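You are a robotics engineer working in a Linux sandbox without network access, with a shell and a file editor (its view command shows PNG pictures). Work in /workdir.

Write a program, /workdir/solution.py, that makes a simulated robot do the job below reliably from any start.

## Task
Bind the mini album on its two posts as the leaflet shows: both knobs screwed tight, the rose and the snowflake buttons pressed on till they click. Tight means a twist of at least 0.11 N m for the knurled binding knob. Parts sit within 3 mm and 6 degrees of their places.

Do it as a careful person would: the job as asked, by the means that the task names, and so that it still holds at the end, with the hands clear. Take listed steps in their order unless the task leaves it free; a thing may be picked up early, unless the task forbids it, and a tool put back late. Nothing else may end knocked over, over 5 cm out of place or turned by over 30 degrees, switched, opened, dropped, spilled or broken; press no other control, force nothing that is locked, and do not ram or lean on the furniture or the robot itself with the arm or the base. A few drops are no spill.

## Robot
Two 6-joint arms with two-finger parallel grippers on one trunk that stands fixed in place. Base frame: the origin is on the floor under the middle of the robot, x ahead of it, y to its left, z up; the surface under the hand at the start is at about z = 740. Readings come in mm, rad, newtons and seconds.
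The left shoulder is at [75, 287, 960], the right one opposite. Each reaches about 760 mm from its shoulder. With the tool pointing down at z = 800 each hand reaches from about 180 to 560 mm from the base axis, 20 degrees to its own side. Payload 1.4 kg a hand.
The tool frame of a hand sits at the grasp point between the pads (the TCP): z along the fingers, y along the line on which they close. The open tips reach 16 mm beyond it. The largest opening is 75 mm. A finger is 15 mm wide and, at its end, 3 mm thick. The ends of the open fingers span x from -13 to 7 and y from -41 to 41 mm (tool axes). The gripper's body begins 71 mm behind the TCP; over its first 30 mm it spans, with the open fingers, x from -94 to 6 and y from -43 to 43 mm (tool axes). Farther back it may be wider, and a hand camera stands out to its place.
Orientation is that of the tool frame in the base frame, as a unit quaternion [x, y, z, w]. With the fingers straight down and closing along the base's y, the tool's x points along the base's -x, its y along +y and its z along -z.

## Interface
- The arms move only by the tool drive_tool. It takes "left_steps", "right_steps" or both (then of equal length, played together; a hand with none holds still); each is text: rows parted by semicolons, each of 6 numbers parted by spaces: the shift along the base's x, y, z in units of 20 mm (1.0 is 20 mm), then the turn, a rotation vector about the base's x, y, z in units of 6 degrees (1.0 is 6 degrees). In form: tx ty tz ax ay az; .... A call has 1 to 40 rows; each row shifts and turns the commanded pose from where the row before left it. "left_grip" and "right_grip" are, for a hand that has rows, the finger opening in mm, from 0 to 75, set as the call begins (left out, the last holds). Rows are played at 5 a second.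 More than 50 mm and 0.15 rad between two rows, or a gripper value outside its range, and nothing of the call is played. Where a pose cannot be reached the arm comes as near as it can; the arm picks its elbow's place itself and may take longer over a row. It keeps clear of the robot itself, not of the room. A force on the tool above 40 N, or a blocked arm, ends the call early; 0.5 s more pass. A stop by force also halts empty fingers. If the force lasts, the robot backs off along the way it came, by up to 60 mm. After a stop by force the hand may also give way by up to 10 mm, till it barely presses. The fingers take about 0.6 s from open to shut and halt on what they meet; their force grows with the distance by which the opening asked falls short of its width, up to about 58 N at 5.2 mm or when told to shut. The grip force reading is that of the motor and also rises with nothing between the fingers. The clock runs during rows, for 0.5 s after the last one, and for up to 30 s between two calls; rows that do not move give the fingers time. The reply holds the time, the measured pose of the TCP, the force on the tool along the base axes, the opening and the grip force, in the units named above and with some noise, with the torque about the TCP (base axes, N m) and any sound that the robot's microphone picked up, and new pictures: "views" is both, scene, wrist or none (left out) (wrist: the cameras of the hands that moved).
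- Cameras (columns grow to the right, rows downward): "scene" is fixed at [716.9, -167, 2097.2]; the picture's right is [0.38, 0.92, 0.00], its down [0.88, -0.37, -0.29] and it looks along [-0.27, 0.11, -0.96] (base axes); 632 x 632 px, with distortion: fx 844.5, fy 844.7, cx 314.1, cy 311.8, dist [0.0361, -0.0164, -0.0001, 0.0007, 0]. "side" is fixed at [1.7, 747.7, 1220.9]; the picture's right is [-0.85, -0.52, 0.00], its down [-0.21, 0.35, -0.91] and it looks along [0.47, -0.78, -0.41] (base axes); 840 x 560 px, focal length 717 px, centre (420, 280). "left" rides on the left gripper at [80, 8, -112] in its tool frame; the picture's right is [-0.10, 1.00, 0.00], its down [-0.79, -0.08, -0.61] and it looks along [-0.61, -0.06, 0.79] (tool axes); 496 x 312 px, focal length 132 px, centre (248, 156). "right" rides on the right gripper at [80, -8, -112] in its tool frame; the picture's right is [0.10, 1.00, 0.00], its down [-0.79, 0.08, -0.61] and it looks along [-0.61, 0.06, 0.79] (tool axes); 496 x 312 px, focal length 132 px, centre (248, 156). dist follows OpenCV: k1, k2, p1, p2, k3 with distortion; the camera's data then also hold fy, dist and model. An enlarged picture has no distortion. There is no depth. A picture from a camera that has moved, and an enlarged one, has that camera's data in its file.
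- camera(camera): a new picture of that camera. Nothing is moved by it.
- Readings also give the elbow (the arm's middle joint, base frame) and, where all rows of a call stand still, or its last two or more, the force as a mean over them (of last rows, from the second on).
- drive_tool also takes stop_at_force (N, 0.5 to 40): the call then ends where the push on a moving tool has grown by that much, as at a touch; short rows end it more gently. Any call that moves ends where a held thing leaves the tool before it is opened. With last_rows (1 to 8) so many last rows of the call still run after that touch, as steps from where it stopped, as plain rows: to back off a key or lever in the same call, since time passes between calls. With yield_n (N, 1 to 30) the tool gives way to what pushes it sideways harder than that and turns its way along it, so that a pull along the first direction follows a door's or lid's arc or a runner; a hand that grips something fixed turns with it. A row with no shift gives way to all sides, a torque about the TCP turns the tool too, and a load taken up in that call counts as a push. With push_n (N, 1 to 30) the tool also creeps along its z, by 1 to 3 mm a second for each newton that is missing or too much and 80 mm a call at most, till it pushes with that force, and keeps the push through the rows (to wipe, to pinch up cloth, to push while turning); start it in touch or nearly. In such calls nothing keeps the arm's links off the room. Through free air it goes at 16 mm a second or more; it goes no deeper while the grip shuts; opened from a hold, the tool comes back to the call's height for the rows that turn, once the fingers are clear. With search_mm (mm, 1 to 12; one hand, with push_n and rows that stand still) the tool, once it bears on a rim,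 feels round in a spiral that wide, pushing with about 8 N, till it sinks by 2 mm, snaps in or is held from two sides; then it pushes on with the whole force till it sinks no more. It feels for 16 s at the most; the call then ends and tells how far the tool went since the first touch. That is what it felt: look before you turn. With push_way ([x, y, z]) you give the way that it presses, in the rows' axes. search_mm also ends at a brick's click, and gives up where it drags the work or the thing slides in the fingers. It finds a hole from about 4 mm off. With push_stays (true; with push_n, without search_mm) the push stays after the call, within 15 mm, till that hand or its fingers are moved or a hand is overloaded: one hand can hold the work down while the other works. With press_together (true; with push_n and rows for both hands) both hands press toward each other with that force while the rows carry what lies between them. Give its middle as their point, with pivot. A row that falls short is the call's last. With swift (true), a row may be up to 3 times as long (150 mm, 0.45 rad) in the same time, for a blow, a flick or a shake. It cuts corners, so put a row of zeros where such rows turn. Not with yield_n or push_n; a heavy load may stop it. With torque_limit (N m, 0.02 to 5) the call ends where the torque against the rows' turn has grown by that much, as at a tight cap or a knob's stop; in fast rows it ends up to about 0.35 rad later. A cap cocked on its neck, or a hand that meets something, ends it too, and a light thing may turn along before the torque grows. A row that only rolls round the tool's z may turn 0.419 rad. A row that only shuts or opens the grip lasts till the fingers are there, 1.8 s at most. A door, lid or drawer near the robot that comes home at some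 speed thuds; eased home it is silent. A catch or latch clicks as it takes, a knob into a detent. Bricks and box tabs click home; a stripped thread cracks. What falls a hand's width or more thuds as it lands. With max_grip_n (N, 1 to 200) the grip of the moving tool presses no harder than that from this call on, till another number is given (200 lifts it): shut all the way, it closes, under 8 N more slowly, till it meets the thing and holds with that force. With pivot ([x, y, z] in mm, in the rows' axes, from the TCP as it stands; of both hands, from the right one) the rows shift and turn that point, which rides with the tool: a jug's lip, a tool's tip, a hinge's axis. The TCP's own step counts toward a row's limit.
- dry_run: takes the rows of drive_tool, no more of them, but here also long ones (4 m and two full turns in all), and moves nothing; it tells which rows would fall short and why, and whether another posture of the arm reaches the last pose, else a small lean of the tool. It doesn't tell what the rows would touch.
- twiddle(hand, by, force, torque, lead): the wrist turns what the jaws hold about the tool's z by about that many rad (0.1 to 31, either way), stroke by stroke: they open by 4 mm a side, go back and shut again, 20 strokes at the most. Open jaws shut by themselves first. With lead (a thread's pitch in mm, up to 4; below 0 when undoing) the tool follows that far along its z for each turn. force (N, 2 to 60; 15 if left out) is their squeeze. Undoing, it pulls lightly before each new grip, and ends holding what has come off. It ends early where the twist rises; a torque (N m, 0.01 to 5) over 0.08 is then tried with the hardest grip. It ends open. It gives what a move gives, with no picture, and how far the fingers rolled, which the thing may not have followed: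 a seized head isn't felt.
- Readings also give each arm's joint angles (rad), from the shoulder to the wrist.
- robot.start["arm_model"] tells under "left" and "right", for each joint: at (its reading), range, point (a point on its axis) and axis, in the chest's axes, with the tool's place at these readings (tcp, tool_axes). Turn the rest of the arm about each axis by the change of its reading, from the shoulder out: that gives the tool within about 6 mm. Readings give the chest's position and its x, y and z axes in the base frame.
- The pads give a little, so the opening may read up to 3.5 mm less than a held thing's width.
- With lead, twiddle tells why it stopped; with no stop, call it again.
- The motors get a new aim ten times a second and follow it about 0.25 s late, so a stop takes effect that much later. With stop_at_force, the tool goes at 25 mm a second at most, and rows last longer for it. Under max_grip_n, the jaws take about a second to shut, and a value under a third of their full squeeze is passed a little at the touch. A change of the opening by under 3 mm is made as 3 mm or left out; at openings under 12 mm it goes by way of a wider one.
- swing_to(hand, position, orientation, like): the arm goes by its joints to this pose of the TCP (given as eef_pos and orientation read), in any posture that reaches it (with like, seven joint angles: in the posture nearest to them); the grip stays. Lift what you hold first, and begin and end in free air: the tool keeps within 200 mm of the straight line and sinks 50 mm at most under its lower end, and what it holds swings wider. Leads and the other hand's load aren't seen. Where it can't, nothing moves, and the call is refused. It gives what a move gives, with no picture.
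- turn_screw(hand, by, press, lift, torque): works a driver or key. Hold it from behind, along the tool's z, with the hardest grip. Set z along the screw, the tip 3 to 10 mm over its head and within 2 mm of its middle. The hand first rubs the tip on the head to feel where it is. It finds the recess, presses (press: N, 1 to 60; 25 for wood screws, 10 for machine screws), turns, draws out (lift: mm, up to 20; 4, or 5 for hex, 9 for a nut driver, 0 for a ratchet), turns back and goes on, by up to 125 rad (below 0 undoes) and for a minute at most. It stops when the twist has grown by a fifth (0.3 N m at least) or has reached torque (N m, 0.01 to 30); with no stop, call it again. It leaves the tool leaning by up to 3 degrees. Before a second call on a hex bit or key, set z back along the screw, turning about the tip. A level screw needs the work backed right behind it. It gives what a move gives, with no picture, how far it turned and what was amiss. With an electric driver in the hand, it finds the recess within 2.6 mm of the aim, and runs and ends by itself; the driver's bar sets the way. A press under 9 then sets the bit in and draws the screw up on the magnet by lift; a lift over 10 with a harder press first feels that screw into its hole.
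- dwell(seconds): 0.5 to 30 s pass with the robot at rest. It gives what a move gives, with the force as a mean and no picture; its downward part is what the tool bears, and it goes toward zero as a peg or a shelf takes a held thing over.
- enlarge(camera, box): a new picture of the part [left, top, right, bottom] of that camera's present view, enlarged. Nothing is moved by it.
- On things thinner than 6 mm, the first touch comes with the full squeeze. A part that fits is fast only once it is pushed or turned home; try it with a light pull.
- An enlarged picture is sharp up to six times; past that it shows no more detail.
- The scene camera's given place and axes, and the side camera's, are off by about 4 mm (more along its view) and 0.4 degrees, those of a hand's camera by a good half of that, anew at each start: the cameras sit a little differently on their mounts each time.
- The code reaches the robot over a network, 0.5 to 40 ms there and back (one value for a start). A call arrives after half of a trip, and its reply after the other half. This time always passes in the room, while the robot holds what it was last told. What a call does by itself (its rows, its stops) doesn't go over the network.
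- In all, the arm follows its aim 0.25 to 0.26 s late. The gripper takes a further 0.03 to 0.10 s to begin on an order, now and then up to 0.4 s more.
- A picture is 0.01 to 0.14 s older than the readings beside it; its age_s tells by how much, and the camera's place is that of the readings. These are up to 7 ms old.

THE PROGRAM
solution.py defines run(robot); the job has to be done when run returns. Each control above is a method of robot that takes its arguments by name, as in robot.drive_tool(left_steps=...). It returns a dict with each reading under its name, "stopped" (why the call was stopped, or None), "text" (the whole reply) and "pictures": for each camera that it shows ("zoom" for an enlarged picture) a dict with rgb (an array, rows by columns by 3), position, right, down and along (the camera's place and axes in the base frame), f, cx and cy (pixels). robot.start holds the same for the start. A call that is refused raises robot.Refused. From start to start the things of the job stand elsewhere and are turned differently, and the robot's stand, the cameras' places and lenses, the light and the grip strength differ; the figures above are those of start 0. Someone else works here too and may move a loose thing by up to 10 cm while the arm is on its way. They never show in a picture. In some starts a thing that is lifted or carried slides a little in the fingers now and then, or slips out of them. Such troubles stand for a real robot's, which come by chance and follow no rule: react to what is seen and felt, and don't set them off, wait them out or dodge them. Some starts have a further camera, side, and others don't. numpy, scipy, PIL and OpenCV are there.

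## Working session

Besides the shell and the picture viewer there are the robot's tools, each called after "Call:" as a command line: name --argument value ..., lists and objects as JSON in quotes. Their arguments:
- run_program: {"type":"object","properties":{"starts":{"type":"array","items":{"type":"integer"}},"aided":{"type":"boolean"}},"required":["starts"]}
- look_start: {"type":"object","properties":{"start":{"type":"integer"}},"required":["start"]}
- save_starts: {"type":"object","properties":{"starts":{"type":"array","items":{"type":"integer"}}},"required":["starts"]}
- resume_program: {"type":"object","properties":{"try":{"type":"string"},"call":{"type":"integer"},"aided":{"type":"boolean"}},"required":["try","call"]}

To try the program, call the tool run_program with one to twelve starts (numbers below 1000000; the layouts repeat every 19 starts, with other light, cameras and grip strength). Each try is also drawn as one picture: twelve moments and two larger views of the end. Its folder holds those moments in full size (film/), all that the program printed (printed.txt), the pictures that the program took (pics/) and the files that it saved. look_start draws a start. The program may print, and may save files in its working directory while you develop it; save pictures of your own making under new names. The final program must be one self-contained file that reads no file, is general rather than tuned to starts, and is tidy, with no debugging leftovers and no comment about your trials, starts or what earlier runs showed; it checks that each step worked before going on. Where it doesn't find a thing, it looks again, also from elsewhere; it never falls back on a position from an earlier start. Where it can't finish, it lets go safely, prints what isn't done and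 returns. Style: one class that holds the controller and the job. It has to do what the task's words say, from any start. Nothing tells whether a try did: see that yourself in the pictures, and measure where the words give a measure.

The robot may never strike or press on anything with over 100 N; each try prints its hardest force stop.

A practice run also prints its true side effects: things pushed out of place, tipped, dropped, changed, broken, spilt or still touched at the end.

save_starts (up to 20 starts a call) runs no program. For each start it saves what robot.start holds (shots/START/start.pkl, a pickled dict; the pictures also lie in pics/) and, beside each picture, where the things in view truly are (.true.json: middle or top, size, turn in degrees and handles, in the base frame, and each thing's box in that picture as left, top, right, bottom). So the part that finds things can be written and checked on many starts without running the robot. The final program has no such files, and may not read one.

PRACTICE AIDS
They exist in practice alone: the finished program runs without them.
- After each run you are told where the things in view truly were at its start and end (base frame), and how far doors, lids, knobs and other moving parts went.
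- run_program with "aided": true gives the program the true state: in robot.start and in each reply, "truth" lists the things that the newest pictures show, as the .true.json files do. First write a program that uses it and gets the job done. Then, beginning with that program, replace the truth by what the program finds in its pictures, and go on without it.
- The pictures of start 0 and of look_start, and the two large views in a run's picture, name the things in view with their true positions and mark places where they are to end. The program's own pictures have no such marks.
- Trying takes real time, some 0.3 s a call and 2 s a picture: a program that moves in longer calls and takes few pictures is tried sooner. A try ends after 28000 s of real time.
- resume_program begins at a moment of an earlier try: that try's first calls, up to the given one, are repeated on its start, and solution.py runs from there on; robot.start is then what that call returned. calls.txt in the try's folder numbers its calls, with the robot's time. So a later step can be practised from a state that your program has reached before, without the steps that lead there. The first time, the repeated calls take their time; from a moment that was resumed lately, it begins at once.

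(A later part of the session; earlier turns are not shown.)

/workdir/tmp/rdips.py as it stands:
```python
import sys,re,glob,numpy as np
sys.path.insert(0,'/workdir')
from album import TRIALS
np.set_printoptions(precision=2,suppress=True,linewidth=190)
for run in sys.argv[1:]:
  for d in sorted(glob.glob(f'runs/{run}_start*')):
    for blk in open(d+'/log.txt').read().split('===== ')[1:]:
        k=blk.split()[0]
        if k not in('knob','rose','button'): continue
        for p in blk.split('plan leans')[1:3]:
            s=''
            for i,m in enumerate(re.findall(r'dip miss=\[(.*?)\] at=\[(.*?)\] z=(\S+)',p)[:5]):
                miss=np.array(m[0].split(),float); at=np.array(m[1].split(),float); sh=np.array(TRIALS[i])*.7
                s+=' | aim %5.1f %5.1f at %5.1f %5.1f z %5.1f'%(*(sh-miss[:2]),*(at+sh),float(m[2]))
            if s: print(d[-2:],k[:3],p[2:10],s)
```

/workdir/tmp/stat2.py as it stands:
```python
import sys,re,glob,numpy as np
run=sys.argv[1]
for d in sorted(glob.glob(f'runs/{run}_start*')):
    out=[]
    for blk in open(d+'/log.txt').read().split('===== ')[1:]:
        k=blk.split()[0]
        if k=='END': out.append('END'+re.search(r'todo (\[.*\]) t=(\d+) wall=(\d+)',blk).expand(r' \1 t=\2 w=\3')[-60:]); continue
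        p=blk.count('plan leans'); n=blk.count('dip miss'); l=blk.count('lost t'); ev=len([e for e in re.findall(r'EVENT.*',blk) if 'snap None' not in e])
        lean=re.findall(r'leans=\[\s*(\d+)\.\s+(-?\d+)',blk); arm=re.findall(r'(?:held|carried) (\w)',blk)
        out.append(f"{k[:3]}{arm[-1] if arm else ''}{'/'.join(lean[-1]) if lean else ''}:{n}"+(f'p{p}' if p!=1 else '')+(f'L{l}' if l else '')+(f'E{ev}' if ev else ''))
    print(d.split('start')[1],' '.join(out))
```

Call:
run_program --starts '[58,59,61,62,66,68,69,70,72,73,74,75]'

```text
start 58: the program ran to its end; ended at 180 s after 74 calls; force stops 0; side effects: none; picture: runs/031_start58/film.png
truly, at the start (base frame, mm): purple album page middle [504.0, 192.0, 755.0], turned -94.0 degrees; spacer strip middle [465.0, -275.0, 754.0], turned -89.0 degrees; teal album page middle [619.0, 47.0, 755.0], turned -93.0 degrees; spacer strip middle [511.0, -275.0, 754.0], turned -92.0 degrees; white album page middle [447.0, 47.0, 755.0], turned -89.0 degrees; spacer strip middle [557.0, -275.0, 754.0], turned -90.0 degrees; red album page middle [590.0, 183.0, 755.0], turned -97.0 degrees; spacer strip middle [603.0, -275.0, 754.0], turned -88.0 degrees; green album page middle [419.0, 201.0, 755.0], turned -93.0 degrees; spacer strip middle [649.0, -275.0, 754.0], turned -91.0 degrees; album front cover middle [536.0, 47.0, 756.0], turned -92.0 degrees; knurled binding knob middle [645.0, -123.0, 747.0], turned 35.0 degrees; knurled binding knob middle [374.0, -291.0, 747.0], turned -24.0 degrees; paper rose middle [354.0, 64.0, 747.0], turned 139.0 degrees; snowflake button middle [455.0, -363.0, 744.0], turned 87.0 degrees; snowflake button middle [417.0, -240.0, 744.0], turned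 -58.0 degrees
truly, at the end (base frame, mm): purple album page middle [536.0, -105.0, 758.0], turned -90.0 degrees; spacer strip middle [465.0, -275.0, 754.0], turned -89.0 degrees; teal album page middle [619.0, 47.0, 755.0], turned -93.0 degrees; spacer strip middle [511.0, -275.0, 754.0], turned -92.0 degrees; white album page middle [447.0, 47.0, 755.0], turned -89.0 degrees; spacer strip middle [557.0, -275.0, 754.0], turned -90.0 degrees; red album page middle [590.0, 183.0, 755.0], turned -97.0 degrees; spacer strip middle [602.0, -275.0, 754.0], turned -88.0 degrees; green album page middle [419.0, 201.0, 755.0], turned -93.0 degrees; spacer strip middle [668.0, -275.0, 742.0], turned -90.0 degrees; album front cover middle [536.0, 47.0, 756.0], turned -92.0 degrees; knurled binding knob middle [645.0, -123.0, 747.0], turned 35.0 degrees; knurled binding knob middle [374.0, -291.0, 747.0], turned -24.0 degrees; paper rose middle [354.0, 64.0, 747.0], turned 139.0 degrees; snowflake button middle [455.0, -363.0, 744.0], turned 87.0 degrees; snowflake button middle [417.0, -240.0, 744.0], turned -58.0 degrees
Stopped: the spacer sheet is out of reach. Not yet fitted: spacer, teal, spacer, white, spacer, red, spacer, green, spacer, cover, knob, knob, rose, button, button.

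start 59: the program ran to its end; ended at 84 s after 24 calls; force stops 0; side effects: none; picture: runs/031_start59/film.png
truly, at the start (base frame, mm): purple album page middle [491.0, 361.0, 755.0], turned -87.0 degrees; spacer strip middle [375.0, -120.0, 754.0], turned -85.0 degrees; teal album page middle [480.0, 225.0, 755.0], turned -86.0 degrees; spacer strip middle [421.0, -117.0, 754.0], turned -88.0 degrees; white album page middle [310.0, 203.0, 755.0], turned -82.0 degrees; spacer strip middle [467.0, -114.0, 754.0], turned -86.0 degrees; red album page middle [577.0, 363.0, 755.0], turned -90.0 degrees; spacer strip middle [513.0, -111.0, 754.0], turned -84.0 degrees; green album page middle [405.0, 359.0, 755.0], turned -86.0 degrees; spacer strip middle [559.0, -108.0, 754.0], turned -87.0 degrees; album front cover middle [398.0, 214.0, 756.0], turned -85.0 degrees; knurled binding knob middle [337.0, 78.0, 747.0], turned 76.0 degrees; knurled binding knob middle [371.0, -261.0, 747.0], turned 156.0 degrees; paper rose middle [316.0, -210.0, 747.0], turned 98.0 degrees; snowflake button middle [452.0, -245.0, 744.0], turned 10.0 degrees; snowflake button middle [631.0, -195.0, 744.0], turned -98.0 degrees
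truly, at the end (base frame, mm): purple album page middle [491.0, 361.0, 755.0], turned -87.0 degrees; spacer strip middle [375.0, -120.0, 754.0], turned -85.0 degrees; teal album page middle [480.0, 225.0, 755.0], turned -86.0 degrees; spacer strip middle [421.0, -117.0, 754.0], turned -88.0 degrees; white album page middle [310.0, 203.0, 755.0], turned -82.0 degrees; spacer strip middle [467.0, -114.0, 754.0], turned -86.0 degrees; red album page middle [577.0, 363.0, 755.0], turned -90.0 degrees; spacer strip middle [513.0, -111.0, 754.0], turned -84.0 degrees; green album page middle [405.0, 359.0, 755.0], turned -86.0 degrees; spacer strip middle [559.0, -108.0, 754.0], turned -87.0 degrees; album front cover middle [398.0, 214.0, 756.0], turned -85.0 degrees; knurled binding knob middle [337.0, 78.0, 747.0], turned 76.0 degrees; knurled binding knob middle [371.0, -261.0, 747.0], turned 156.0 degrees; paper rose middle [316.0, -210.0, 747.0], turned 98.0 degrees; snowflake button middle [452.0, -245.0, 744.0], turned 10.0 degrees; snowflake button middle [631.0, -195.0, 744.0], turned -98.0 degrees
Stopped: the jig is not to be seen. Not yet fitted: purple, spacer, teal, spacer, white, spacer, red, spacer, green, spacer, cover, knob, knob, rose, button, button.

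start 61: the program ran to its end; ended at 1295 s after 620 calls; force stops 0; side effects: none; picture: runs/031_start61/film.png
truly, at the start (base frame, mm): purple album page middle [463.0, 313.0, 755.0], turned -86.0 degrees; spacer strip middle [371.0, -160.0, 754.0], turned -88.0 degrees; teal album page middle [519.0, 147.0, 755.0], turned -93.0 degrees; spacer strip middle [417.0, -159.0, 754.0], turned -91.0 degrees; white album page middle [347.0, 147.0, 755.0], turned -89.0 degrees; spacer strip middle [463.0, -158.0, 754.0], turned -89.0 degrees; red album page middle [549.0, 317.0, 755.0], turned -89.0 degrees; spacer strip middle [509.0, -158.0, 754.0], turned -87.0 degrees; green album page middle [377.0, 310.0, 755.0], turned -85.0 degrees; spacer strip middle [555.0, -157.0, 754.0], turned -90.0 degrees; album front cover middle [436.0, 147.0, 756.0], turned -92.0 degrees; knurled binding knob middle [539.0, 54.0, 747.0], turned 52.0 degrees; knurled binding knob middle [343.0, 8.0, 747.0], turned -14.0 degrees; paper rose middle [270.0, 58.0, 747.0], turned 148.0 degrees; snowflake button middle [421.0, -243.0, 744.0], turned -31.0 degrees; snowflake button middle [485.0, -283.0, 744.0], turned 119.0 degrees
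truly, at the end (base frame, mm): purple album page middle [437.0, -5.0, 758.0], turned -90.0 degrees; spacer strip middle [457.0, -5.0, 784.0], turned -89.0 degrees; teal album page middle [437.0, -5.0, 764.0], turned -90.0 degrees; spacer strip middle [457.0, -5.0, 778.0], turned -90.0 degrees; white album page middle [437.0, -5.0, 771.0], turned -90.0 degrees; spacer strip middle [457.0, -5.0, 772.0], turned -90.0 degrees; red album page middle [437.0, -5.0, 777.0], turned -90.0 degrees; spacer strip middle [457.0, -5.0, 766.0], turned -90.0 degrees; green album page middle [436.0, -5.0, 783.0], turned -90.0 degrees; spacer strip middle [457.0, -5.0, 759.0], turned -90.0 degrees; album front cover middle [440.0, -5.0, 790.0], turned -89.0 degrees; knurled binding knob middle [457.0, -41.0, 796.0], turned -6.0 degrees; knurled binding knob middle [457.0, 31.0, 796.0], turned -41.0 degrees; paper rose middle [433.0, -5.0, 796.0], turned 127.0 degrees; snowflake button middle [426.0, 32.0, 793.0], turned -12.0 degrees; snowflake button middle [428.0, -42.0, 793.0], turned 152.0 degrees

start 62: the program ran to its end; ended at 1346 s after 630 calls; force stops 0; side effects: none; picture: runs/031_start62/film.png
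truly, at the start (base frame, mm): purple album page middle [421.0, 304.0, 755.0], turned -93.0 degrees; spacer strip middle [386.0, -193.0, 754.0], turned -101.0 degrees; teal album page middle [522.0, 152.0, 755.0], turned -95.0 degrees; spacer strip middle [431.0, -202.0, 754.0], turned -104.0 degrees; white album page middle [350.0, 158.0, 755.0], turned -91.0 degrees; spacer strip middle [476.0, -212.0, 754.0], turned -102.0 degrees; red album page middle [507.0, 297.0, 755.0], turned -96.0 degrees; spacer strip middle [521.0, -222.0, 754.0], turned -100.0 degrees; green album page middle [336.0, 312.0, 755.0], turned -92.0 degrees; spacer strip middle [566.0, -232.0, 754.0], turned -103.0 degrees; album front cover middle [439.0, 155.0, 756.0], turned -94.0 degrees; knurled binding knob middle [549.0, 60.0, 747.0], turned -22.0 degrees; knurled binding knob middle [490.0, -112.0, 747.0], turned -59.0 degrees; paper rose middle [256.0, 21.0, 747.0], turned 32.0 degrees; snowflake button middle [574.0, -93.0, 744.0], turned -79.0 degrees; snowflake button middle [299.0, -113.0, 744.0], turned -14.0 degrees
truly, at the end (base frame, mm): purple album page middle [437.0, -5.0, 758.0], turned -90.0 degrees; spacer strip middle [457.0, -4.0, 785.0], turned -90.0 degrees; teal album page middle [437.0, -5.0, 764.0], turned -90.0 degrees; spacer strip middle [458.0, -5.0, 778.0], turned -90.0 degrees; white album page middle [437.0, -5.0, 771.0], turned -90.0 degrees; spacer strip middle [458.0, -5.0, 772.0], turned -90.0 degrees; red album page middle [437.0, -5.0, 777.0], turned -90.0 degrees; spacer strip middle [458.0, -5.0, 766.0], turned -90.0 degrees; green album page middle [437.0, -5.0, 783.0], turned -90.0 degrees; spacer strip middle [457.0, -5.0, 759.0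], turned -90.0 degrees; album front cover middle [440.0, -4.0, 790.0], turned -90.0 degrees; knurled binding knob middle [458.0, -41.0, 796.0], turned -92.0 degrees; knurled binding knob middle [458.0, 31.0, 796.0], turned -34.0 degrees; paper rose middle [433.0, -4.0, 796.0], turned 12.0 degrees; snowflake button middle [427.0, -41.0, 793.0], turned -50.0 degrees; snowflake button middle [427.0, 33.0, 793.0], turned 11.0 degrees

start 66: the program ran to its end; ended at 1271 s after 610 calls; force stops 0; side effects: none; picture: runs/031_start66/film.png
truly, at the start (base frame, mm): purple album page middle [392.0, 337.0, 755.0], turned -86.0 degrees; spacer strip middle [354.0, -105.0, 754.0], turned -92.0 degrees; teal album page middle [520.0, 198.0, 755.0], turned -94.0 degrees; spacer strip middle [400.0, -108.0, 754.0], turned -95.0 degrees; white album page middle [348.0, 201.0, 755.0], turned -90.0 degrees; spacer strip middle [446.0, -110.0, 754.0], turned -93.0 degrees; red album page middle [478.0, 340.0, 755.0], turned -89.0 degrees; spacer strip middle [492.0, -113.0, 754.0], turned -91.0 degrees; green album page middle [306.0, 334.0, 755.0], turned -85.0 degrees; spacer strip middle [538.0, -115.0, 754.0], turned -94.0 degrees; album front cover middle [438.0, 200.0, 756.0], turned -93.0 degrees; knurled binding knob middle [257.0, -202.0, 747.0], turned 94.0 degrees; knurled binding knob middle [232.0, -110.0, 747.0], turned -58.0 degrees; paper rose middle [281.0, -28.0, 747.0], turned -133.0 degrees; snowflake button middle [532.0, -232.0, 744.0], turned 169.0 degrees; snowflake button middle [335.0, -235.0, 744.0], turned 60.0 degrees
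truly, at the end (base frame, mm): purple album page middle [436.0, 45.0, 758.0], turned -90.0 degrees; spacer strip middle [456.0, 45.0, 784.0], turned -90.0 degrees; teal album page middle [436.0, 45.0, 764.0], turned -90.0 degrees; spacer strip middle [457.0, 45.0, 778.0], turned -90.0 degrees; white album page middle [436.0, 45.0, 771.0], turned -90.0 degrees; spacer strip middle [457.0, 45.0, 772.0], turned -90.0 degrees; red album page middle [436.0, 45.0, 777.0], turned -90.0 degrees; spacer strip middle [457.0, 45.0, 766.0], turned -90.0 degrees; green album page middle [436.0, 45.0, 783.0], turned -90.0 degrees; spacer strip middle [457.0, 45.0, 759.0], turned -90.0 degrees; album front cover middle [440.0, 44.0, 790.0], turned -89.0 degrees; knurled binding knob middle [457.0, 9.0, 796.0], turned 79.0 degrees; knurled binding knob middle [456.0, 81.0, 796.0], turned -51.0 degrees; paper rose middle [433.0, 44.0, 796.0], turned -142.0 degrees; snowflake button middle [426.0, 81.0, 793.0], turned -167.0 degrees; snowflake button middle [427.0, 7.0, 793.0], turned 88.0 degrees

start 68: the program ran to its end; ended at 1613 s after 810 calls; force stops 0; side effects: none; picture: runs/031_start68/film.png
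truly, at the start (base frame, mm): purple album page middle [422.0, 237.0, 755.0], turned -90.0 degrees; spacer strip middle [397.0, -206.0, 754.0], turned -99.0 degrees; teal album page middle [550.0, 94.0, 755.0], turned -97.0 degrees; spacer strip middle [442.0, -214.0, 754.0], turned -102.0 degrees; white album page middle [378.0, 107.0, 755.0], turned -93.0 degrees; spacer strip middle [488.0, -223.0, 754.0], turned -100.0 degrees; red album page middle [508.0, 234.0, 755.0], turned -93.0 degrees; spacer strip middle [533.0, -231.0, 754.0], turned -98.0 degrees; green album page middle [336.0, 240.0, 755.0], turned -89.0 degrees; spacer strip middle [578.0, -239.0, 754.0], turned -101.0 degrees; album front cover middle [467.0, 100.0, 756.0], turned -96.0 degrees; knurled binding knob middle [403.0, -327.0, 747.0], turned 64.0 degrees; knurled binding knob middle [319.0, -272.0, 747.0], turned 147.0 degrees; paper rose middle [315.0, -352.0, 747.0], turned 8.0 degrees; snowflake button middle [606.0, -356.0, 744.0], turned 14.0 degrees; snowflake button middle [367.0, -52.0, 744.0], turned 0.0 degrees
truly, at the end (base frame, mm): purple album page middle [486.0, -55.0, 758.0], turned -90.0 degrees; spacer strip middle [506.0, -55.0, 784.0], turned -90.0 degrees; teal album page middle [486.0, -55.0, 764.0], turned -90.0 degrees; spacer strip middle [506.0, -55.0, 778.0], turned -90.0 degrees; white album page middle [486.0, -55.0, 771.0], turned -90.0 degrees; spacer strip middle [507.0, -55.0, 772.0], turned -90.0 degrees; red album page middle [486.0, -56.0, 777.0], turned -90.0 degrees; spacer strip middle [507.0, -55.0, 766.0], turned -90.0 degrees; green album page middle [486.0, -55.0, 783.0], turned -90.0 degrees; spacer strip middle [507.0, -55.0,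 759.0], turned -90.0 degrees; album front cover middle [490.0, -55.0, 790.0], turned -90.0 degrees; knurled binding knob middle [507.0, -19.0, 796.0], turned 82.0 degrees; knurled binding knob middle [507.0, -91.0, 796.0], turned 121.0 degrees; paper rose middle [483.0, -55.0, 796.0], turned 50.0 degrees; snowflake button middle [477.0, -92.0, 793.0], turned 45.0 degrees; snowflake button middle [477.0, -18.0, 793.0], turned -3.0 degrees

start 69: the program ran to its end; ended at 1579 s after 762 calls; force stops 0; side effects: none; picture: runs/031_start69/film.png
truly, at the start (base frame, mm): purple album page middle [382.0, 297.0, 755.0], turned -88.0 degrees; spacer strip middle [358.0, -182.0, 754.0], turned -95.0 degrees; teal album page middle [470.0, 167.0, 755.0], turned -87.0 degrees; spacer strip middle [404.0, -186.0, 754.0], turned -98.0 degrees; white album page middle [299.0, 148.0, 755.0], turned -83.0 degrees; spacer strip middle [450.0, -191.0, 754.0], turned -96.0 degrees; red album page middle [468.0, 298.0, 755.0], turned -91.0 degrees; spacer strip middle [495.0, -195.0, 754.0], turned -94.0 degrees; green album page middle [296.0, 297.0, 755.0], turned -87.0 degrees; spacer strip middle [541.0, -200.0, 754.0], turned -97.0 degrees; album front cover middle [388.0, 158.0, 756.0], turned -86.0 degrees; knurled binding knob middle [303.0, -312.0, 747.0], turned 104.0 degrees; knurled binding knob middle [532.0, -309.0, 747.0], turned 146.0 degrees; paper rose middle [260.0, -158.0, 747.0], turned 143.0 degrees; snowflake button middle [232.0, -255.0, 744.0], turned 172.0 degrees; snowflake button middle [370.0, -96.0, 744.0], turned 69.0 degrees
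truly, at the end (base frame, mm): purple album page middle [436.0, -4.0, 758.0], turned -90.0 degrees; spacer strip middle [456.0, -4.0, 784.0], turned -90.0 degrees; teal album page middle [436.0, -4.0, 764.0], turned -90.0 degrees; spacer strip middle [457.0, -5.0, 778.0], turned -90.0 degrees; white album page middle [436.0, -4.0, 771.0], turned -90.0 degrees; spacer strip middle [456.0, -4.0, 772.0], turned -90.0 degrees; red album page middle [436.0, -5.0, 777.0], turned -90.0 degrees; spacer strip middle [456.0, -4.0, 766.0], turned -90.0 degrees; green album page middle [436.0, -5.0, 783.0], turned -90.0 degrees; spacer strip middle [456.0, -4.0, 759.0], turned -90.0 degrees; album front cover middle [440.0, -4.0, 790.0], turned -90.0 degrees; knurled binding knob middle [457.0, -41.0, 796.0], turned 91.0 degrees; knurled binding knob middle [457.0, 31.0, 796.0], turned 148.0 degrees; paper rose middle [433.0, -4.0, 796.0], turned 168.0 degrees; snowflake button middle [427.0, -41.0, 793.0], turned -148.0 degrees; snowflake button middle [426.0, 33.0, 793.0], turned 63.0 degrees

start 70: the program ran to its end; ended at 1499 s after 767 calls; force stops 0; side effects: none; picture: runs/031_start70/film.png
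truly, at the start (base frame, mm): purple album page middle [454.0, 347.0, 755.0], turned -85.0 degrees; spacer strip middle [415.0, -125.0, 754.0], turned -89.0 degrees; teal album page middle [564.0, 221.0, 755.0], turned -88.0 degrees; spacer strip middle [461.0, -125.0, 754.0], turned -92.0 degrees; white album page middle [393.0, 206.0, 755.0], turned -84.0 degrees; spacer strip middle [507.0, -125.0, 754.0], turned -90.0 degrees; red album page middle [540.0, 353.0, 755.0], turned -88.0 degrees; spacer strip middle [553.0, -125.0, 754.0], turned -88.0 degrees; green album page middle [368.0, 342.0, 755.0], turned -84.0 degrees; spacer strip middle [599.0, -125.0, 754.0], turned -91.0 degrees; album front cover middle [482.0, 214.0, 756.0], turned -87.0 degrees; knurled binding knob middle [379.0, 4.0, 747.0], turned -52.0 degrees; knurled binding knob middle [458.0, -241.0, 747.0], turned -46.0 degrees; paper rose middle [578.0, 1.0, 747.0], turned 176.0 degrees; snowflake button middle [311.0, -195.0, 744.0], turned 122.0 degrees; snowflake button middle [352.0, -133.0, 744.0], turned -171.0 degrees
truly, at the end (base frame, mm): purple album page middle [487.0, 45.0, 758.0], turned -90.0 degrees; spacer strip middle [507.0, 45.0, 784.0], turned -89.0 degrees; teal album page middle [487.0, 45.0, 764.0], turned -90.0 degrees; spacer strip middle [507.0, 45.0, 778.0], turned -89.0 degrees; white album page middle [486.0, 45.0, 771.0], turned -90.0 degrees; spacer strip middle [507.0, 45.0, 772.0], turned -90.0 degrees; red album page middle [486.0, 45.0, 777.0], turned -90.0 degrees; spacer strip middle [507.0, 45.0, 766.0], turned -90.0 degrees; green album page middle [486.0, 45.0, 783.0], turned -89.0 degrees; spacer strip middle [507.0, 45.0, 759.0], turned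 -90.0 degrees; album front cover middle [490.0, 45.0, 790.0], turned -89.0 degrees; knurled binding knob middle [507.0, 81.0, 796.0], turned -73.0 degrees; knurled binding knob middle [507.0, 9.0, 796.0], turned -69.0 degrees; paper rose middle [578.0, 1.0, 747.0], turned 176.0 degrees; snowflake button middle [311.0, -195.0, 744.0], turned 122.0 degrees; snowflake button middle [352.0, -133.0, 744.0], turned -171.0 degrees
Stopped: no rose is to be seen. Not yet fitted: rose, button, button.

start 72: the program ran to its end; ended at 1595 s after 797 calls; force stops 0; side effects: none; picture: runs/031_start72/film.png
truly, at the start (base frame, mm): purple album page middle [480.0, 342.0, 755.0], turned -79.0 degrees; spacer strip middle [417.0, -113.0, 754.0], turned -94.0 degrees; teal album page middle [569.0, 197.0, 755.0], turned -93.0 degrees; spacer strip middle [463.0, -118.0, 754.0], turned -97.0 degrees; white album page middle [397.0, 197.0, 755.0], turned -89.0 degrees; spacer strip middle [508.0, -122.0, 754.0], turned -95.0 degrees; red album page middle [565.0, 355.0, 755.0], turned -82.0 degrees; spacer strip middle [554.0, -126.0, 754.0], turned -93.0 degrees; green album page middle [395.0, 329.0, 755.0], turned -78.0 degrees; spacer strip middle [600.0, -130.0, 754.0], turned -96.0 degrees; album front cover middle [486.0, 197.0, 756.0], turned -92.0 degrees; knurled binding knob middle [302.0, -146.0, 747.0], turned -131.0 degrees; knurled binding knob middle [364.0, -121.0, 747.0], turned 171.0 degrees; paper rose middle [376.0, 33.0, 747.0], turned 23.0 degrees; snowflake button middle [345.0, -221.0, 744.0], turned -73.0 degrees; snowflake button middle [282.0, -90.0, 744.0], turned 61.0 degrees
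truly, at the end (base frame, mm): purple album page middle [486.0, 45.0, 758.0], turned -90.0 degrees; spacer strip middle [507.0, 45.0, 784.0], turned -90.0 degrees; teal album page middle [487.0, 45.0, 764.0], turned -90.0 degrees; spacer strip middle [507.0, 45.0, 778.0], turned -90.0 degrees; white album page middle [486.0, 45.0, 771.0], turned -90.0 degrees; spacer strip middle [507.0, 45.0, 772.0], turned -90.0 degrees; red album page middle [487.0, 45.0, 777.0], turned -90.0 degrees; spacer strip middle [507.0, 45.0, 766.0], turned -90.0 degrees; green album page middle [486.0, 45.0, 783.0], turned -90.0 degrees; spacer strip middle [507.0, 45.0, 759.0], turned -90.0 degrees; album front cover middle [490.0, 45.0, 790.0], turned -90.0 degrees; knurled binding knob middle [507.0, 81.0, 796.0], turned -131.0 degrees; knurled binding knob middle [507.0, 9.0, 796.0], turned 130.0 degrees; paper rose middle [483.0, 45.0, 796.0], turned 35.0 degrees; snowflake button middle [477.0, 8.0, 793.0], turned -50.0 degrees; snowflake button middle [476.0, 82.0, 793.0], turned 95.0 degrees

start 73: the program ran to its end; ended at 1370 s after 664 calls; force stops 0; side effects: none; picture: runs/031_start73/film.png
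truly, at the start (base frame, mm): purple album page middle [415.0, 241.0, 755.0], turned -84.0 degrees; spacer strip middle [339.0, -232.0, 754.0], turned -86.0 degrees; teal album page middle [511.0, 109.0, 755.0], turned -91.0 degrees; spacer strip middle [385.0, -229.0, 754.0], turned -89.0 degrees; white album page middle [339.0, 103.0, 755.0], turned -87.0 degrees; spacer strip middle [431.0, -227.0, 754.0], turned -87.0 degrees; red album page middle [501.0, 248.0, 755.0], turned -87.0 degrees; spacer strip middle [477.0, -224.0, 754.0], turned -85.0 degrees; green album page middle [329.0, 234.0, 755.0], turned -83.0 degrees; spacer strip middle [523.0, -222.0, 754.0], turned -88.0 degrees; album front cover middle [429.0, 106.0, 756.0], turned -90.0 degrees; knurled binding knob middle [293.0, -80.0, 747.0], turned -100.0 degrees; knurled binding knob middle [543.0, -75.0, 747.0], turned 45.0 degrees; paper rose middle [301.0, -17.0, 747.0], turned 25.0 degrees; snowflake button middle [500.0, -328.0, 744.0], turned -104.0 degrees; snowflake button middle [280.0, -216.0, 744.0], turned -42.0 degrees
truly, at the end (base frame, mm): purple album page middle [436.0, -55.0, 758.0], turned -90.0 degrees; spacer strip middle [456.0, -55.0, 784.0], turned -90.0 degrees; teal album page middle [436.0, -55.0, 764.0], turned -90.0 degrees; spacer strip middle [457.0, -55.0, 778.0], turned -90.0 degrees; white album page middle [436.0, -55.0, 771.0], turned -90.0 degrees; spacer strip middle [457.0, -55.0, 772.0], turned -90.0 degrees; red album page middle [436.0, -56.0, 777.0], turned -90.0 degrees; spacer strip middle [457.0, -55.0, 766.0], turned -90.0 degrees; green album page middle [436.0, -55.0, 783.0], turned -90.0 degrees; spacer strip middle [457.0, -55.0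, 759.0], turned -90.0 degrees; album front cover middle [440.0, -56.0, 790.0], turned -90.0 degrees; knurled binding knob middle [456.0, -19.0, 796.0], turned -149.0 degrees; knurled binding knob middle [457.0, -91.0, 796.0], turned 12.0 degrees; paper rose middle [433.0, -56.0, 796.0], turned 9.0 degrees; snowflake button middle [427.0, -93.0, 793.0], turned -78.0 degrees; snowflake button middle [426.0, -19.0, 793.0], turned -2.0 degrees

start 74: the program ran to its end; ended at 1376 s after 649 calls; force stops 0; side effects: none; picture: runs/031_start74/film.png
truly, at the start (base frame, mm): purple album page middle [538.0, 361.0, 755.0], turned -87.0 degrees; spacer strip middle [381.0, -117.0, 754.0], turned -91.0 degrees; teal album page middle [559.0, 210.0, 755.0], turned -89.0 degrees; spacer strip middle [427.0, -119.0, 754.0], turned -94.0 degrees; white album page middle [387.0, 199.0, 755.0], turned -85.0 degrees; spacer strip middle [473.0, -120.0, 754.0], turned -92.0 degrees; red album page middle [624.0, 363.0, 755.0], turned -90.0 degrees; spacer strip middle [519.0, -121.0, 754.0], turned -90.0 degrees; green album page middle [452.0, 360.0, 755.0], turned -86.0 degrees; spacer strip middle [565.0, -123.0, 754.0], turned -93.0 degrees; album front cover middle [476.0, 205.0, 756.0], turned -88.0 degrees; knurled binding knob middle [473.0, -252.0, 747.0], turned -40.0 degrees; knurled binding knob middle [295.0, -154.0, 747.0], turned 35.0 degrees; paper rose middle [317.0, 98.0, 747.0], turned 139.0 degrees; snowflake button middle [576.0, -5.0, 744.0], turned 66.0 degrees; snowflake button middle [389.0, 82.0, 744.0], turned -61.0 degrees
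truly, at the end (base frame, mm): purple album page middle [486.0, 45.0, 758.0], turned -90.0 degrees; spacer strip middle [506.0, 45.0, 784.0], turned -89.0 degrees; teal album page middle [486.0, 45.0, 764.0], turned -90.0 degrees; spacer strip middle [507.0, 45.0, 778.0], turned -90.0 degrees; white album page middle [486.0, 45.0, 771.0], turned -90.0 degrees; spacer strip middle [507.0, 45.0, 772.0], turned -90.0 degrees; red album page middle [486.0, 45.0, 777.0], turned -90.0 degrees; spacer strip middle [506.0, 45.0, 766.0], turned -90.0 degrees; green album page middle [486.0, 45.0, 783.0], turned -89.0 degrees; spacer strip middle [507.0, 45.0, 759.0], turned -90.0 degrees; album front cover middle [489.0, 45.0, 790.0], turned -89.0 degrees; knurled binding knob middle [507.0, 9.0, 796.0], turned -59.0 degrees; knurled binding knob middle [506.0, 81.0, 796.0], turned 52.0 degrees; paper rose middle [483.0, 45.0, 796.0], turned 145.0 degrees; snowflake button middle [477.0, 8.0, 793.0], turned 58.0 degrees; snowflake button middle [476.0, 82.0, 793.0], turned -56.0 degrees

start 75: the program ran to its end; ended at 1251 s after 598 calls; force stops 0; side effects: none; picture: runs/031_start75/film.png
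truly, at the start (base frame, mm): purple album page middle [370.0, 316.0, 755.0], turned -87.0 degrees; spacer strip middle [371.0, -172.0, 754.0], turned -82.0 degrees; teal album page middle [491.0, 162.0, 755.0], turned -85.0 degrees; spacer strip middle [416.0, -166.0, 754.0], turned -85.0 degrees; white album page middle [320.0, 137.0, 755.0], turned -81.0 degrees; spacer strip middle [462.0, -161.0, 754.0], turned -83.0 degrees; red album page middle [456.0, 318.0, 755.0], turned -90.0 degrees; spacer strip middle [508.0, -155.0, 754.0], turned -81.0 degrees; green album page middle [284.0, 315.0, 755.0], turned -86.0 degrees; spacer strip middle [553.0, -150.0, 754.0], turned -84.0 degrees; album front cover middle [409.0, 150.0, 756.0], turned -84.0 degrees; knurled binding knob middle [671.0, -237.0, 747.0], turned -50.0 degrees; knurled binding knob middle [486.0, -254.0, 747.0], turned 49.0 degrees; paper rose middle [395.0, -294.0, 747.0], turned -42.0 degrees; snowflake button middle [522.0, 5.0, 744.0], turned 81.0 degrees; snowflake button middle [263.0, -86.0, 744.0], turned -56.0 degrees
truly, at the end (base frame, mm): purple album page middle [437.0, -6.0, 758.0], turned -90.0 degrees; spacer strip middle [457.0, -6.0, 784.0], turned -90.0 degrees; teal album page middle [437.0, -6.0, 764.0], turned -90.0 degrees; spacer strip middle [457.0, -6.0, 778.0], turned -90.0 degrees; white album page middle [437.0, -6.0, 771.0], turned -90.0 degrees; spacer strip middle [458.0, -6.0, 772.0], turned -90.0 degrees; red album page middle [437.0, -6.0, 777.0], turned -90.0 degrees; spacer strip middle [458.0, -6.0, 766.0], turned -90.0 degrees; green album page middle [437.0, -6.0, 783.0], turned -90.0 degrees; spacer strip middle [458.0, -6.0, 759.0], turned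 -90.0 degrees; album front cover middle [440.0, -5.0, 790.0], turned -90.0 degrees; knurled binding knob middle [458.0, -42.0, 796.0], turned -80.0 degrees; knurled binding knob middle [458.0, 30.0, 796.0], turned 41.0 degrees; paper rose middle [433.0, -5.0, 796.0], turned -5.0 degrees; snowflake button middle [427.0, -42.0, 793.0], turned 101.0 degrees; snowflake button middle [427.0, 32.0, 793.0], turned -29.0 degrees
```

```bash
cd /workdir; python tmp/stat2.py 031; grep -v "aim miss" runs/031_start58/log.txt | cut -c1-250 | sed -n '1p;14,60p'; python tmp/rdips.py 031 | cut -c1-200
```

```text
58 purr:1 spa:0p2 ENDer', 'knob', 'knob', 'rose', 'button', 'button'] t=180 w=646
59 ENDver', 'knob', 'knob', 'rose', 'button', 'button'] t=83 w=638
61 purl:1 spar:2 teal:1 spar:1 whil:2 spar:1 redl:1 spar:5 grel:1 spar:1 covl:1 knol20/0:1 knol25/0:2 rosr20/0:2 butr20/0:1 butr20/0:1 END [] t=1295 w=3043
62 purl:1 spar:1 teal:2 spar:2 whil:1 spar:2 redl:2 spar:1 grel:1 spar:1 covl:2 knor20/0:1 knol25/15:1 rosr20/0:1 butl20/0:1 butr35/-15:3 END [] t=1346 w=3255
66 purl:1 spar:2 teal:1 spar:1 whil:1 spar:2 redl:1 spar:1 grel:1 spar:2 covl:1 knol20/0:1 kno20/0:0E1 END ['knob', 'rose', 'button', 'button'] t=883 w=2368 rosr20/0:1 butr25/0:3 butr20/0:3 END [] t=1271 w=3051
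68 purl:1 spar:1 teal:2 spar:1 whil:2 spar:1 redl:3 spar:2 grel:1 spar:2 covl:11p2 knor25/0:1 knor20/0:1 rosr20/0:1 butr20/0:1 butr20/0:1 END [] t=1613 w=3776
69 purl:1 spar:3 teal:1 spar:1 whil:1 spar:5 redl:1 spar:2 grel:1 spar:5 covl:1 knor25/0:1 kno20/0:0E1 END ['knob', 'rose', 'button', 'button'] t=1039 w=2525 END ['knob', 'rose', 'button', 'button'] t=1053 w=2536 ros20/0:0E1 END ['rose', 'button', 'button'] t=1374 w=3089 butr20/0:1 but20/0:0E1 END ['button'] t=1494 w=3292 END [] t=1579 w=3391
70 purl:3 spar:5p2 teal:1 spar:9 whil:3 spar:11 redl:1 spar:1 grel:1 spar:4 covl:1 knol20/0:2 knor25/0:1 ros:0p0 END ['rose', 'button', 'button'] t=1499 w=3657
72 purl:1 spar:1p3 teal:1 spar:6p2 whil:1 spar:1 redl:1 spar:2 grel:1 spar:9 covl:2 knol20/0:1 knor25/0:1p2 rosl20/0:2 butl20/0:1 butr20/0:1 END [] t=1595 w=3359
73 purl:1 spar:2 teal:2 spar:1 whil:1 spar:2 redl:5 spar:1 grel:2 spar:1 covl:1 knor20/0:1 knor20/-15:1 rosr20/0:1 but20/0:0E1 END ['button', 'button'] t=1222 w=2883 butr20/0:3 END [] t=1370 w=3134
74 purl:1 spar:1 teal:1 spar:4 whil:1 spar:1 redl:1 spar:1 grel:1 spar:4 covl:2 knol20/0:1 knor30/0:1 rosl20/0:1 butl20/0:1 butr30/0:3 END [] t=1376 w=3296
75 purl:1 spar:1 teal:1 spar:2 whil:1 spar:4 redl:1 spar:1 grel:1 spar:2 covl:1 knor25/0:1 knor40/15:1 rosr20/0:1 butl20/0:2 butl20/-15:1 END [] t=1251 w=2913
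SURVEY jig [ 533.18 -108.3   752.      0.      0.      0.  ] button[ 451 -366    0  740] button[ 413 -242    0  740] cover[533  44  -3 740] green[418 199  -3 744] knob[ 368 -293    0  740] knob[ 642 -124    0  740] purple[505 190  -3 740] red[591 180
===== purple t=92 wall=512 cpu=78 calls=32 18:13
   plan leans=[35 24] cost=11.9 bends=[0.71 1.77] relay=0
[14] purple right 0.96 141 [-0.22  1.1   4.53  0.63 -0.14 -1.41]
[15] purple right 0.91 134 [ 0.94  1.4   0.33  0.37 -0.08  0.04]
   down miss=[-0.05  1.6   2.7   0.34 -0.21 -0.04]
   shut miss=[ 1.32  2.36  2.77  0.43 -0.42  0.11] w=-1.65
[16] held right 0.90 99 [ 0.29  1.17 -0.68  0.02  0.42  0.24]
[17] held right 0.90 95 [-0.01  0.05  0.06  0.12  0.25  0.02]
[18] jig right 0.83 73 [ 0.88  0.47  0.24 -0.17  0.04  0.19]
   dip miss=[-0.52  0.44 -0.   -0.3   0.   -0.01] at=[-1.15 -1.08] z=-5.44
   deeper offset=[ -0.86   0.57 -10.22] z=-10.22
   deeper offset=[ -1.04   0.62 -17.72] z=-17.72
   deeper offset=[ -0.64   0.99 -31.46] z=-31.46
   tamp offset=[-2.98 -0.56 32.39]
   tamped z=0.75
seated
===== spacer t=154 wall=612 cpu=87 calls=61 18:14
   plan leans=[20 20] cost=5.0 bends=[0.88 1.4 ] relay=0
[19] spacer right 0.93 80 [-0.65 -0.93  0.49 -0.56 -0.06 -1.05]
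[20] spacer right 0.92 103 [-0.12 -0.63 -0.3  -0.37 -0.03 -0.11]
   down miss=[ 1.92 -0.87  3.54  0.06 -0.34  0.03]
   shut miss=[ 4.94 -1.16  5.17  0.28 -0.92 -0.44] w=-16.4
   plan leans=[25 20] cost=6.39 bends=[0.89 1.45] relay=0
[21] spacer right 0.91 107 [ 18.95   0.42 -12.12  -0.22   0.8    1.02]
===== END todo ['spacer', 'teal', 'spacer', 'white', 'spacer', 'red', 'spacer', 'green', 'spacer', 'cover', 'knob', 'knob', 'rose', 'button', 'button'] t=180 wall=646 cpu=93
61 kno 20.  0.]  | aim  -0.1  -0.0 at  -0.7   0.5 z  -3.8
61 kno 25.  0.]  | aim   0.2   0.4 at   0.8   0.9 z  -0.8 | aim   0.1   0.4 at  -0.2   1.0 z  -4.0
61 ros 20.  0.]  | aim   0.3   0.0 at   1.4   0.3 z   0.3 | aim  -0.1  -0.4 at  -0.4  -0.8 z  -3.1
61 but 20.  0.]  | aim  -0.1   0.2 at  -0.2   0.1 z  -3.2
61 but 20.  0.]  | aim  -0.0   0.3 at  -0.2   0.0 z  -4.0
62 kno 20.  0.]  | aim  -0.3  -0.4 at  -0.7  -0.3 z  -3.6
62 kno 25. 15.]  | aim  -0.5   0.2 at  -0.8   0.7 z  -3.6
62 ros 20.  0.]  | aim  -0.3   0.4 at  -0.6   0.4 z  -3.1
62 but 20.  0.]  | aim  -0.1   0.1 at  -0.6   0.2 z  -3.3
62 but  35. -15  | aim   0.0  -0.0 at   1.1   0.7 z   0.6 | aim  -0.1  -0.2 at   1.4   0.9 z   0.1 | aim  -0.1   0.3 at  -0.5  -0.0 z  -3.2
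66 kno 20.  0.]  | aim  -0.4   0.5 at  -0.2   1.2 z  -3.6
66 ros 20.  0.]  | aim   0.0   0.0 at  -0.1  -0.1 z  -3.0
66 but 25.  0.]  | aim  -0.2   0.1 at   0.6   0.9 z   0.1 | aim  -0.5   0.0 at   0.1   0.6 z   0.6 | aim   0.4   0.7 at   0.1   0.3 z  -3.4
66 but 20.  0.]  | aim   0.4  -0.1 at   0.7   0.6 z   0.0 | aim  -0.2   0.3 at   0.1   0.9 z   0.5 | aim  -0.5   0.3 at  -0.7   0.6 z  -3.6
68 kno 25.  0.]  | aim   0.4  -0.1 at  -0.2  -0.1 z  -3.6
68 kno 20.  0.]  | aim  -0.3   0.1 at  -0.1  -0.1 z  -4.5
68 ros 20.  0.]  | aim  -0.6  -0.7 at  -0.8  -0.3 z  -3.8
68 but 20.  0.]  | aim   0.4  -0.2 at  -0.5  -0.4 z  -3.7
68 but 20.  0.]  | aim  -0.2   0.3 at  -1.3  -0.1 z  -3.6
69 kno 25.  0.]  | aim  -0.2  -0.2 at  -1.1  -0.1 z  -3.2
69 but 20.  0.]  | aim   0.4   0.1 at  -0.4  -0.6 z  -3.1
70 kno 20.  0.]  | aim   0.4  -0.5 at   0.8  -0.7 z  -1.0 | aim  -0.6   0.3 at  -1.0   0.2 z  -3.9
70 kno 25.  0.]  | aim  -0.1  -0.4 at  -0.1  -0.7 z  -3.6
72 kno 20.  0.]  | aim  -0.2   0.1 at  -0.6   0.9 z  -3.6
72 kno 25.  0.]  | aim  -0.5   0.2 at  -0.4  -0.3 z  -3.2
72 ros 20.  0.]  | aim   0.4   0.2 at   0.9  -0.1 z   0.5 | aim  -0.2   0.4 at   0.0   1.4 z  -3.9
72 but 20.  0.]  | aim  -0.4   0.2 at  -1.6   0.9 z  -3.1
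72 but 20.  0.]  | aim   0.1  -0.5 at  -0.4  -0.8 z  -3.6
73 kno 20.  0.]  | aim  -0.4  -0.3 at  -1.1  -0.2 z  -3.3
73 kno  20. -15  | aim   0.4   0.0 at  -0.7  -0.4 z  -3.5
73 ros 20.  0.]  | aim  -0.2  -0.2 at  -1.3  -0.5 z  -3.0
73 but 20.  0.]  | aim  -0.0   0.3 at   0.4   0.7 z   0.4 | aim  -0.2   0.4 at   0.4   1.2 z   0.2 | aim  -0.2   1.1 at  -1.2   0.4 z  -3.5
74 kno 20.  0.]  | aim  -0.2  -0.3 at  -1.2  -0.2 z  -4.0
74 kno 30.  0.]  | aim   0.2   0.6 at  -0.3  -0.0 z  -3.8
74 ros 20.  0.]  | aim   0.2   0.6 at  -0.1   1.0 z  -3.0
74 but 20.  0.]  | aim   0.0   0.1 at  -0.3   0.1 z  -3.5
74 but 30.  0.]  | aim   0.4  -0.1 at   0.4   0.2 z  -0.1 | aim  -0.5  -0.2 at  -0.3   0.0 z   0.6 | aim   0.1   0.8 at  -0.3   0.5 z  -3.0
75 kno 25.  0.]  | aim  -0.1   0.4 at  -0.6  -0.2 z  -3.4
75 kno 40. 15.]  | aim  -0.4   0.2 at  -0.7  -0.2 z  -4.0
75 ros 20.  0.]  | aim  -0.5   0.4 at  -1.4   1.5 z  -2.3
75 but 20.  0.]  | aim   0.2   0.1 at   0.9  -0.6 z   0.2 | aim  -0.3   0.2 at  -1.2   0.5 z  -3.3
75 but  20. -15  | aim  -0.5  -0.1 at  -1.1   0.3 z  -3.0
```

```bash
cd /workdir && ls runs/031_start59/*view* runs/031_start70/*view*; grep SURVEY runs/031_start70/log.txt | cut -c1-420; python - <<'E'
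import cv2,glob,numpy as np
f=sorted(glob.glob('runs/031_start59/*view*')); g=sorted(glob.glob('runs/031_start70/*view*'))
L=[cv2.imread(x)[100:560,100:900] for x in (f[0],f[2],g[0],g[-1])]
cv2.imwrite('tmp/m.png',np.vstack([np.hstack(L[:2]),np.hstack(L[2:])]))
E
```

```text
runs/031_start59/d001_view.jpg
runs/031_start59/d002_view.jpg
runs/031_start59/d003_view.jpg
runs/031_start70/d001_view.jpg
runs/031_start70/d002_view.jpg
runs/031_start70/d003_view.jpg
runs/031_start70/d147_view.jpg
runs/031_start70/d148_view.jpg
runs/031_start70/d149_view.jpg
SURVEY jig [503.33  38.82 752.     0.     0.     0.  ] button[ 369 -138    0  740] button[ 329 -201    0  740] cover[499 208   3 740] green[390 335   6 744] knob[ 475 -247    0  740] knob[395  -2   0 740] purple[474 341   6 740] red[560 346   3 740] spacer[ 524 -131    0  740] spacer[ 432 -131    0  744] spacer[ 478 -131   -3  740] spacer[ 570 -131    3  740] spacer[ 616 -131    0  740] teal[584 216   3 740] white[41
SURVEY jig [503.33  38.82 752.     0.     0.     0.  ] button[ 369 -138    0  740] button[ 329 -201    0  740]
```

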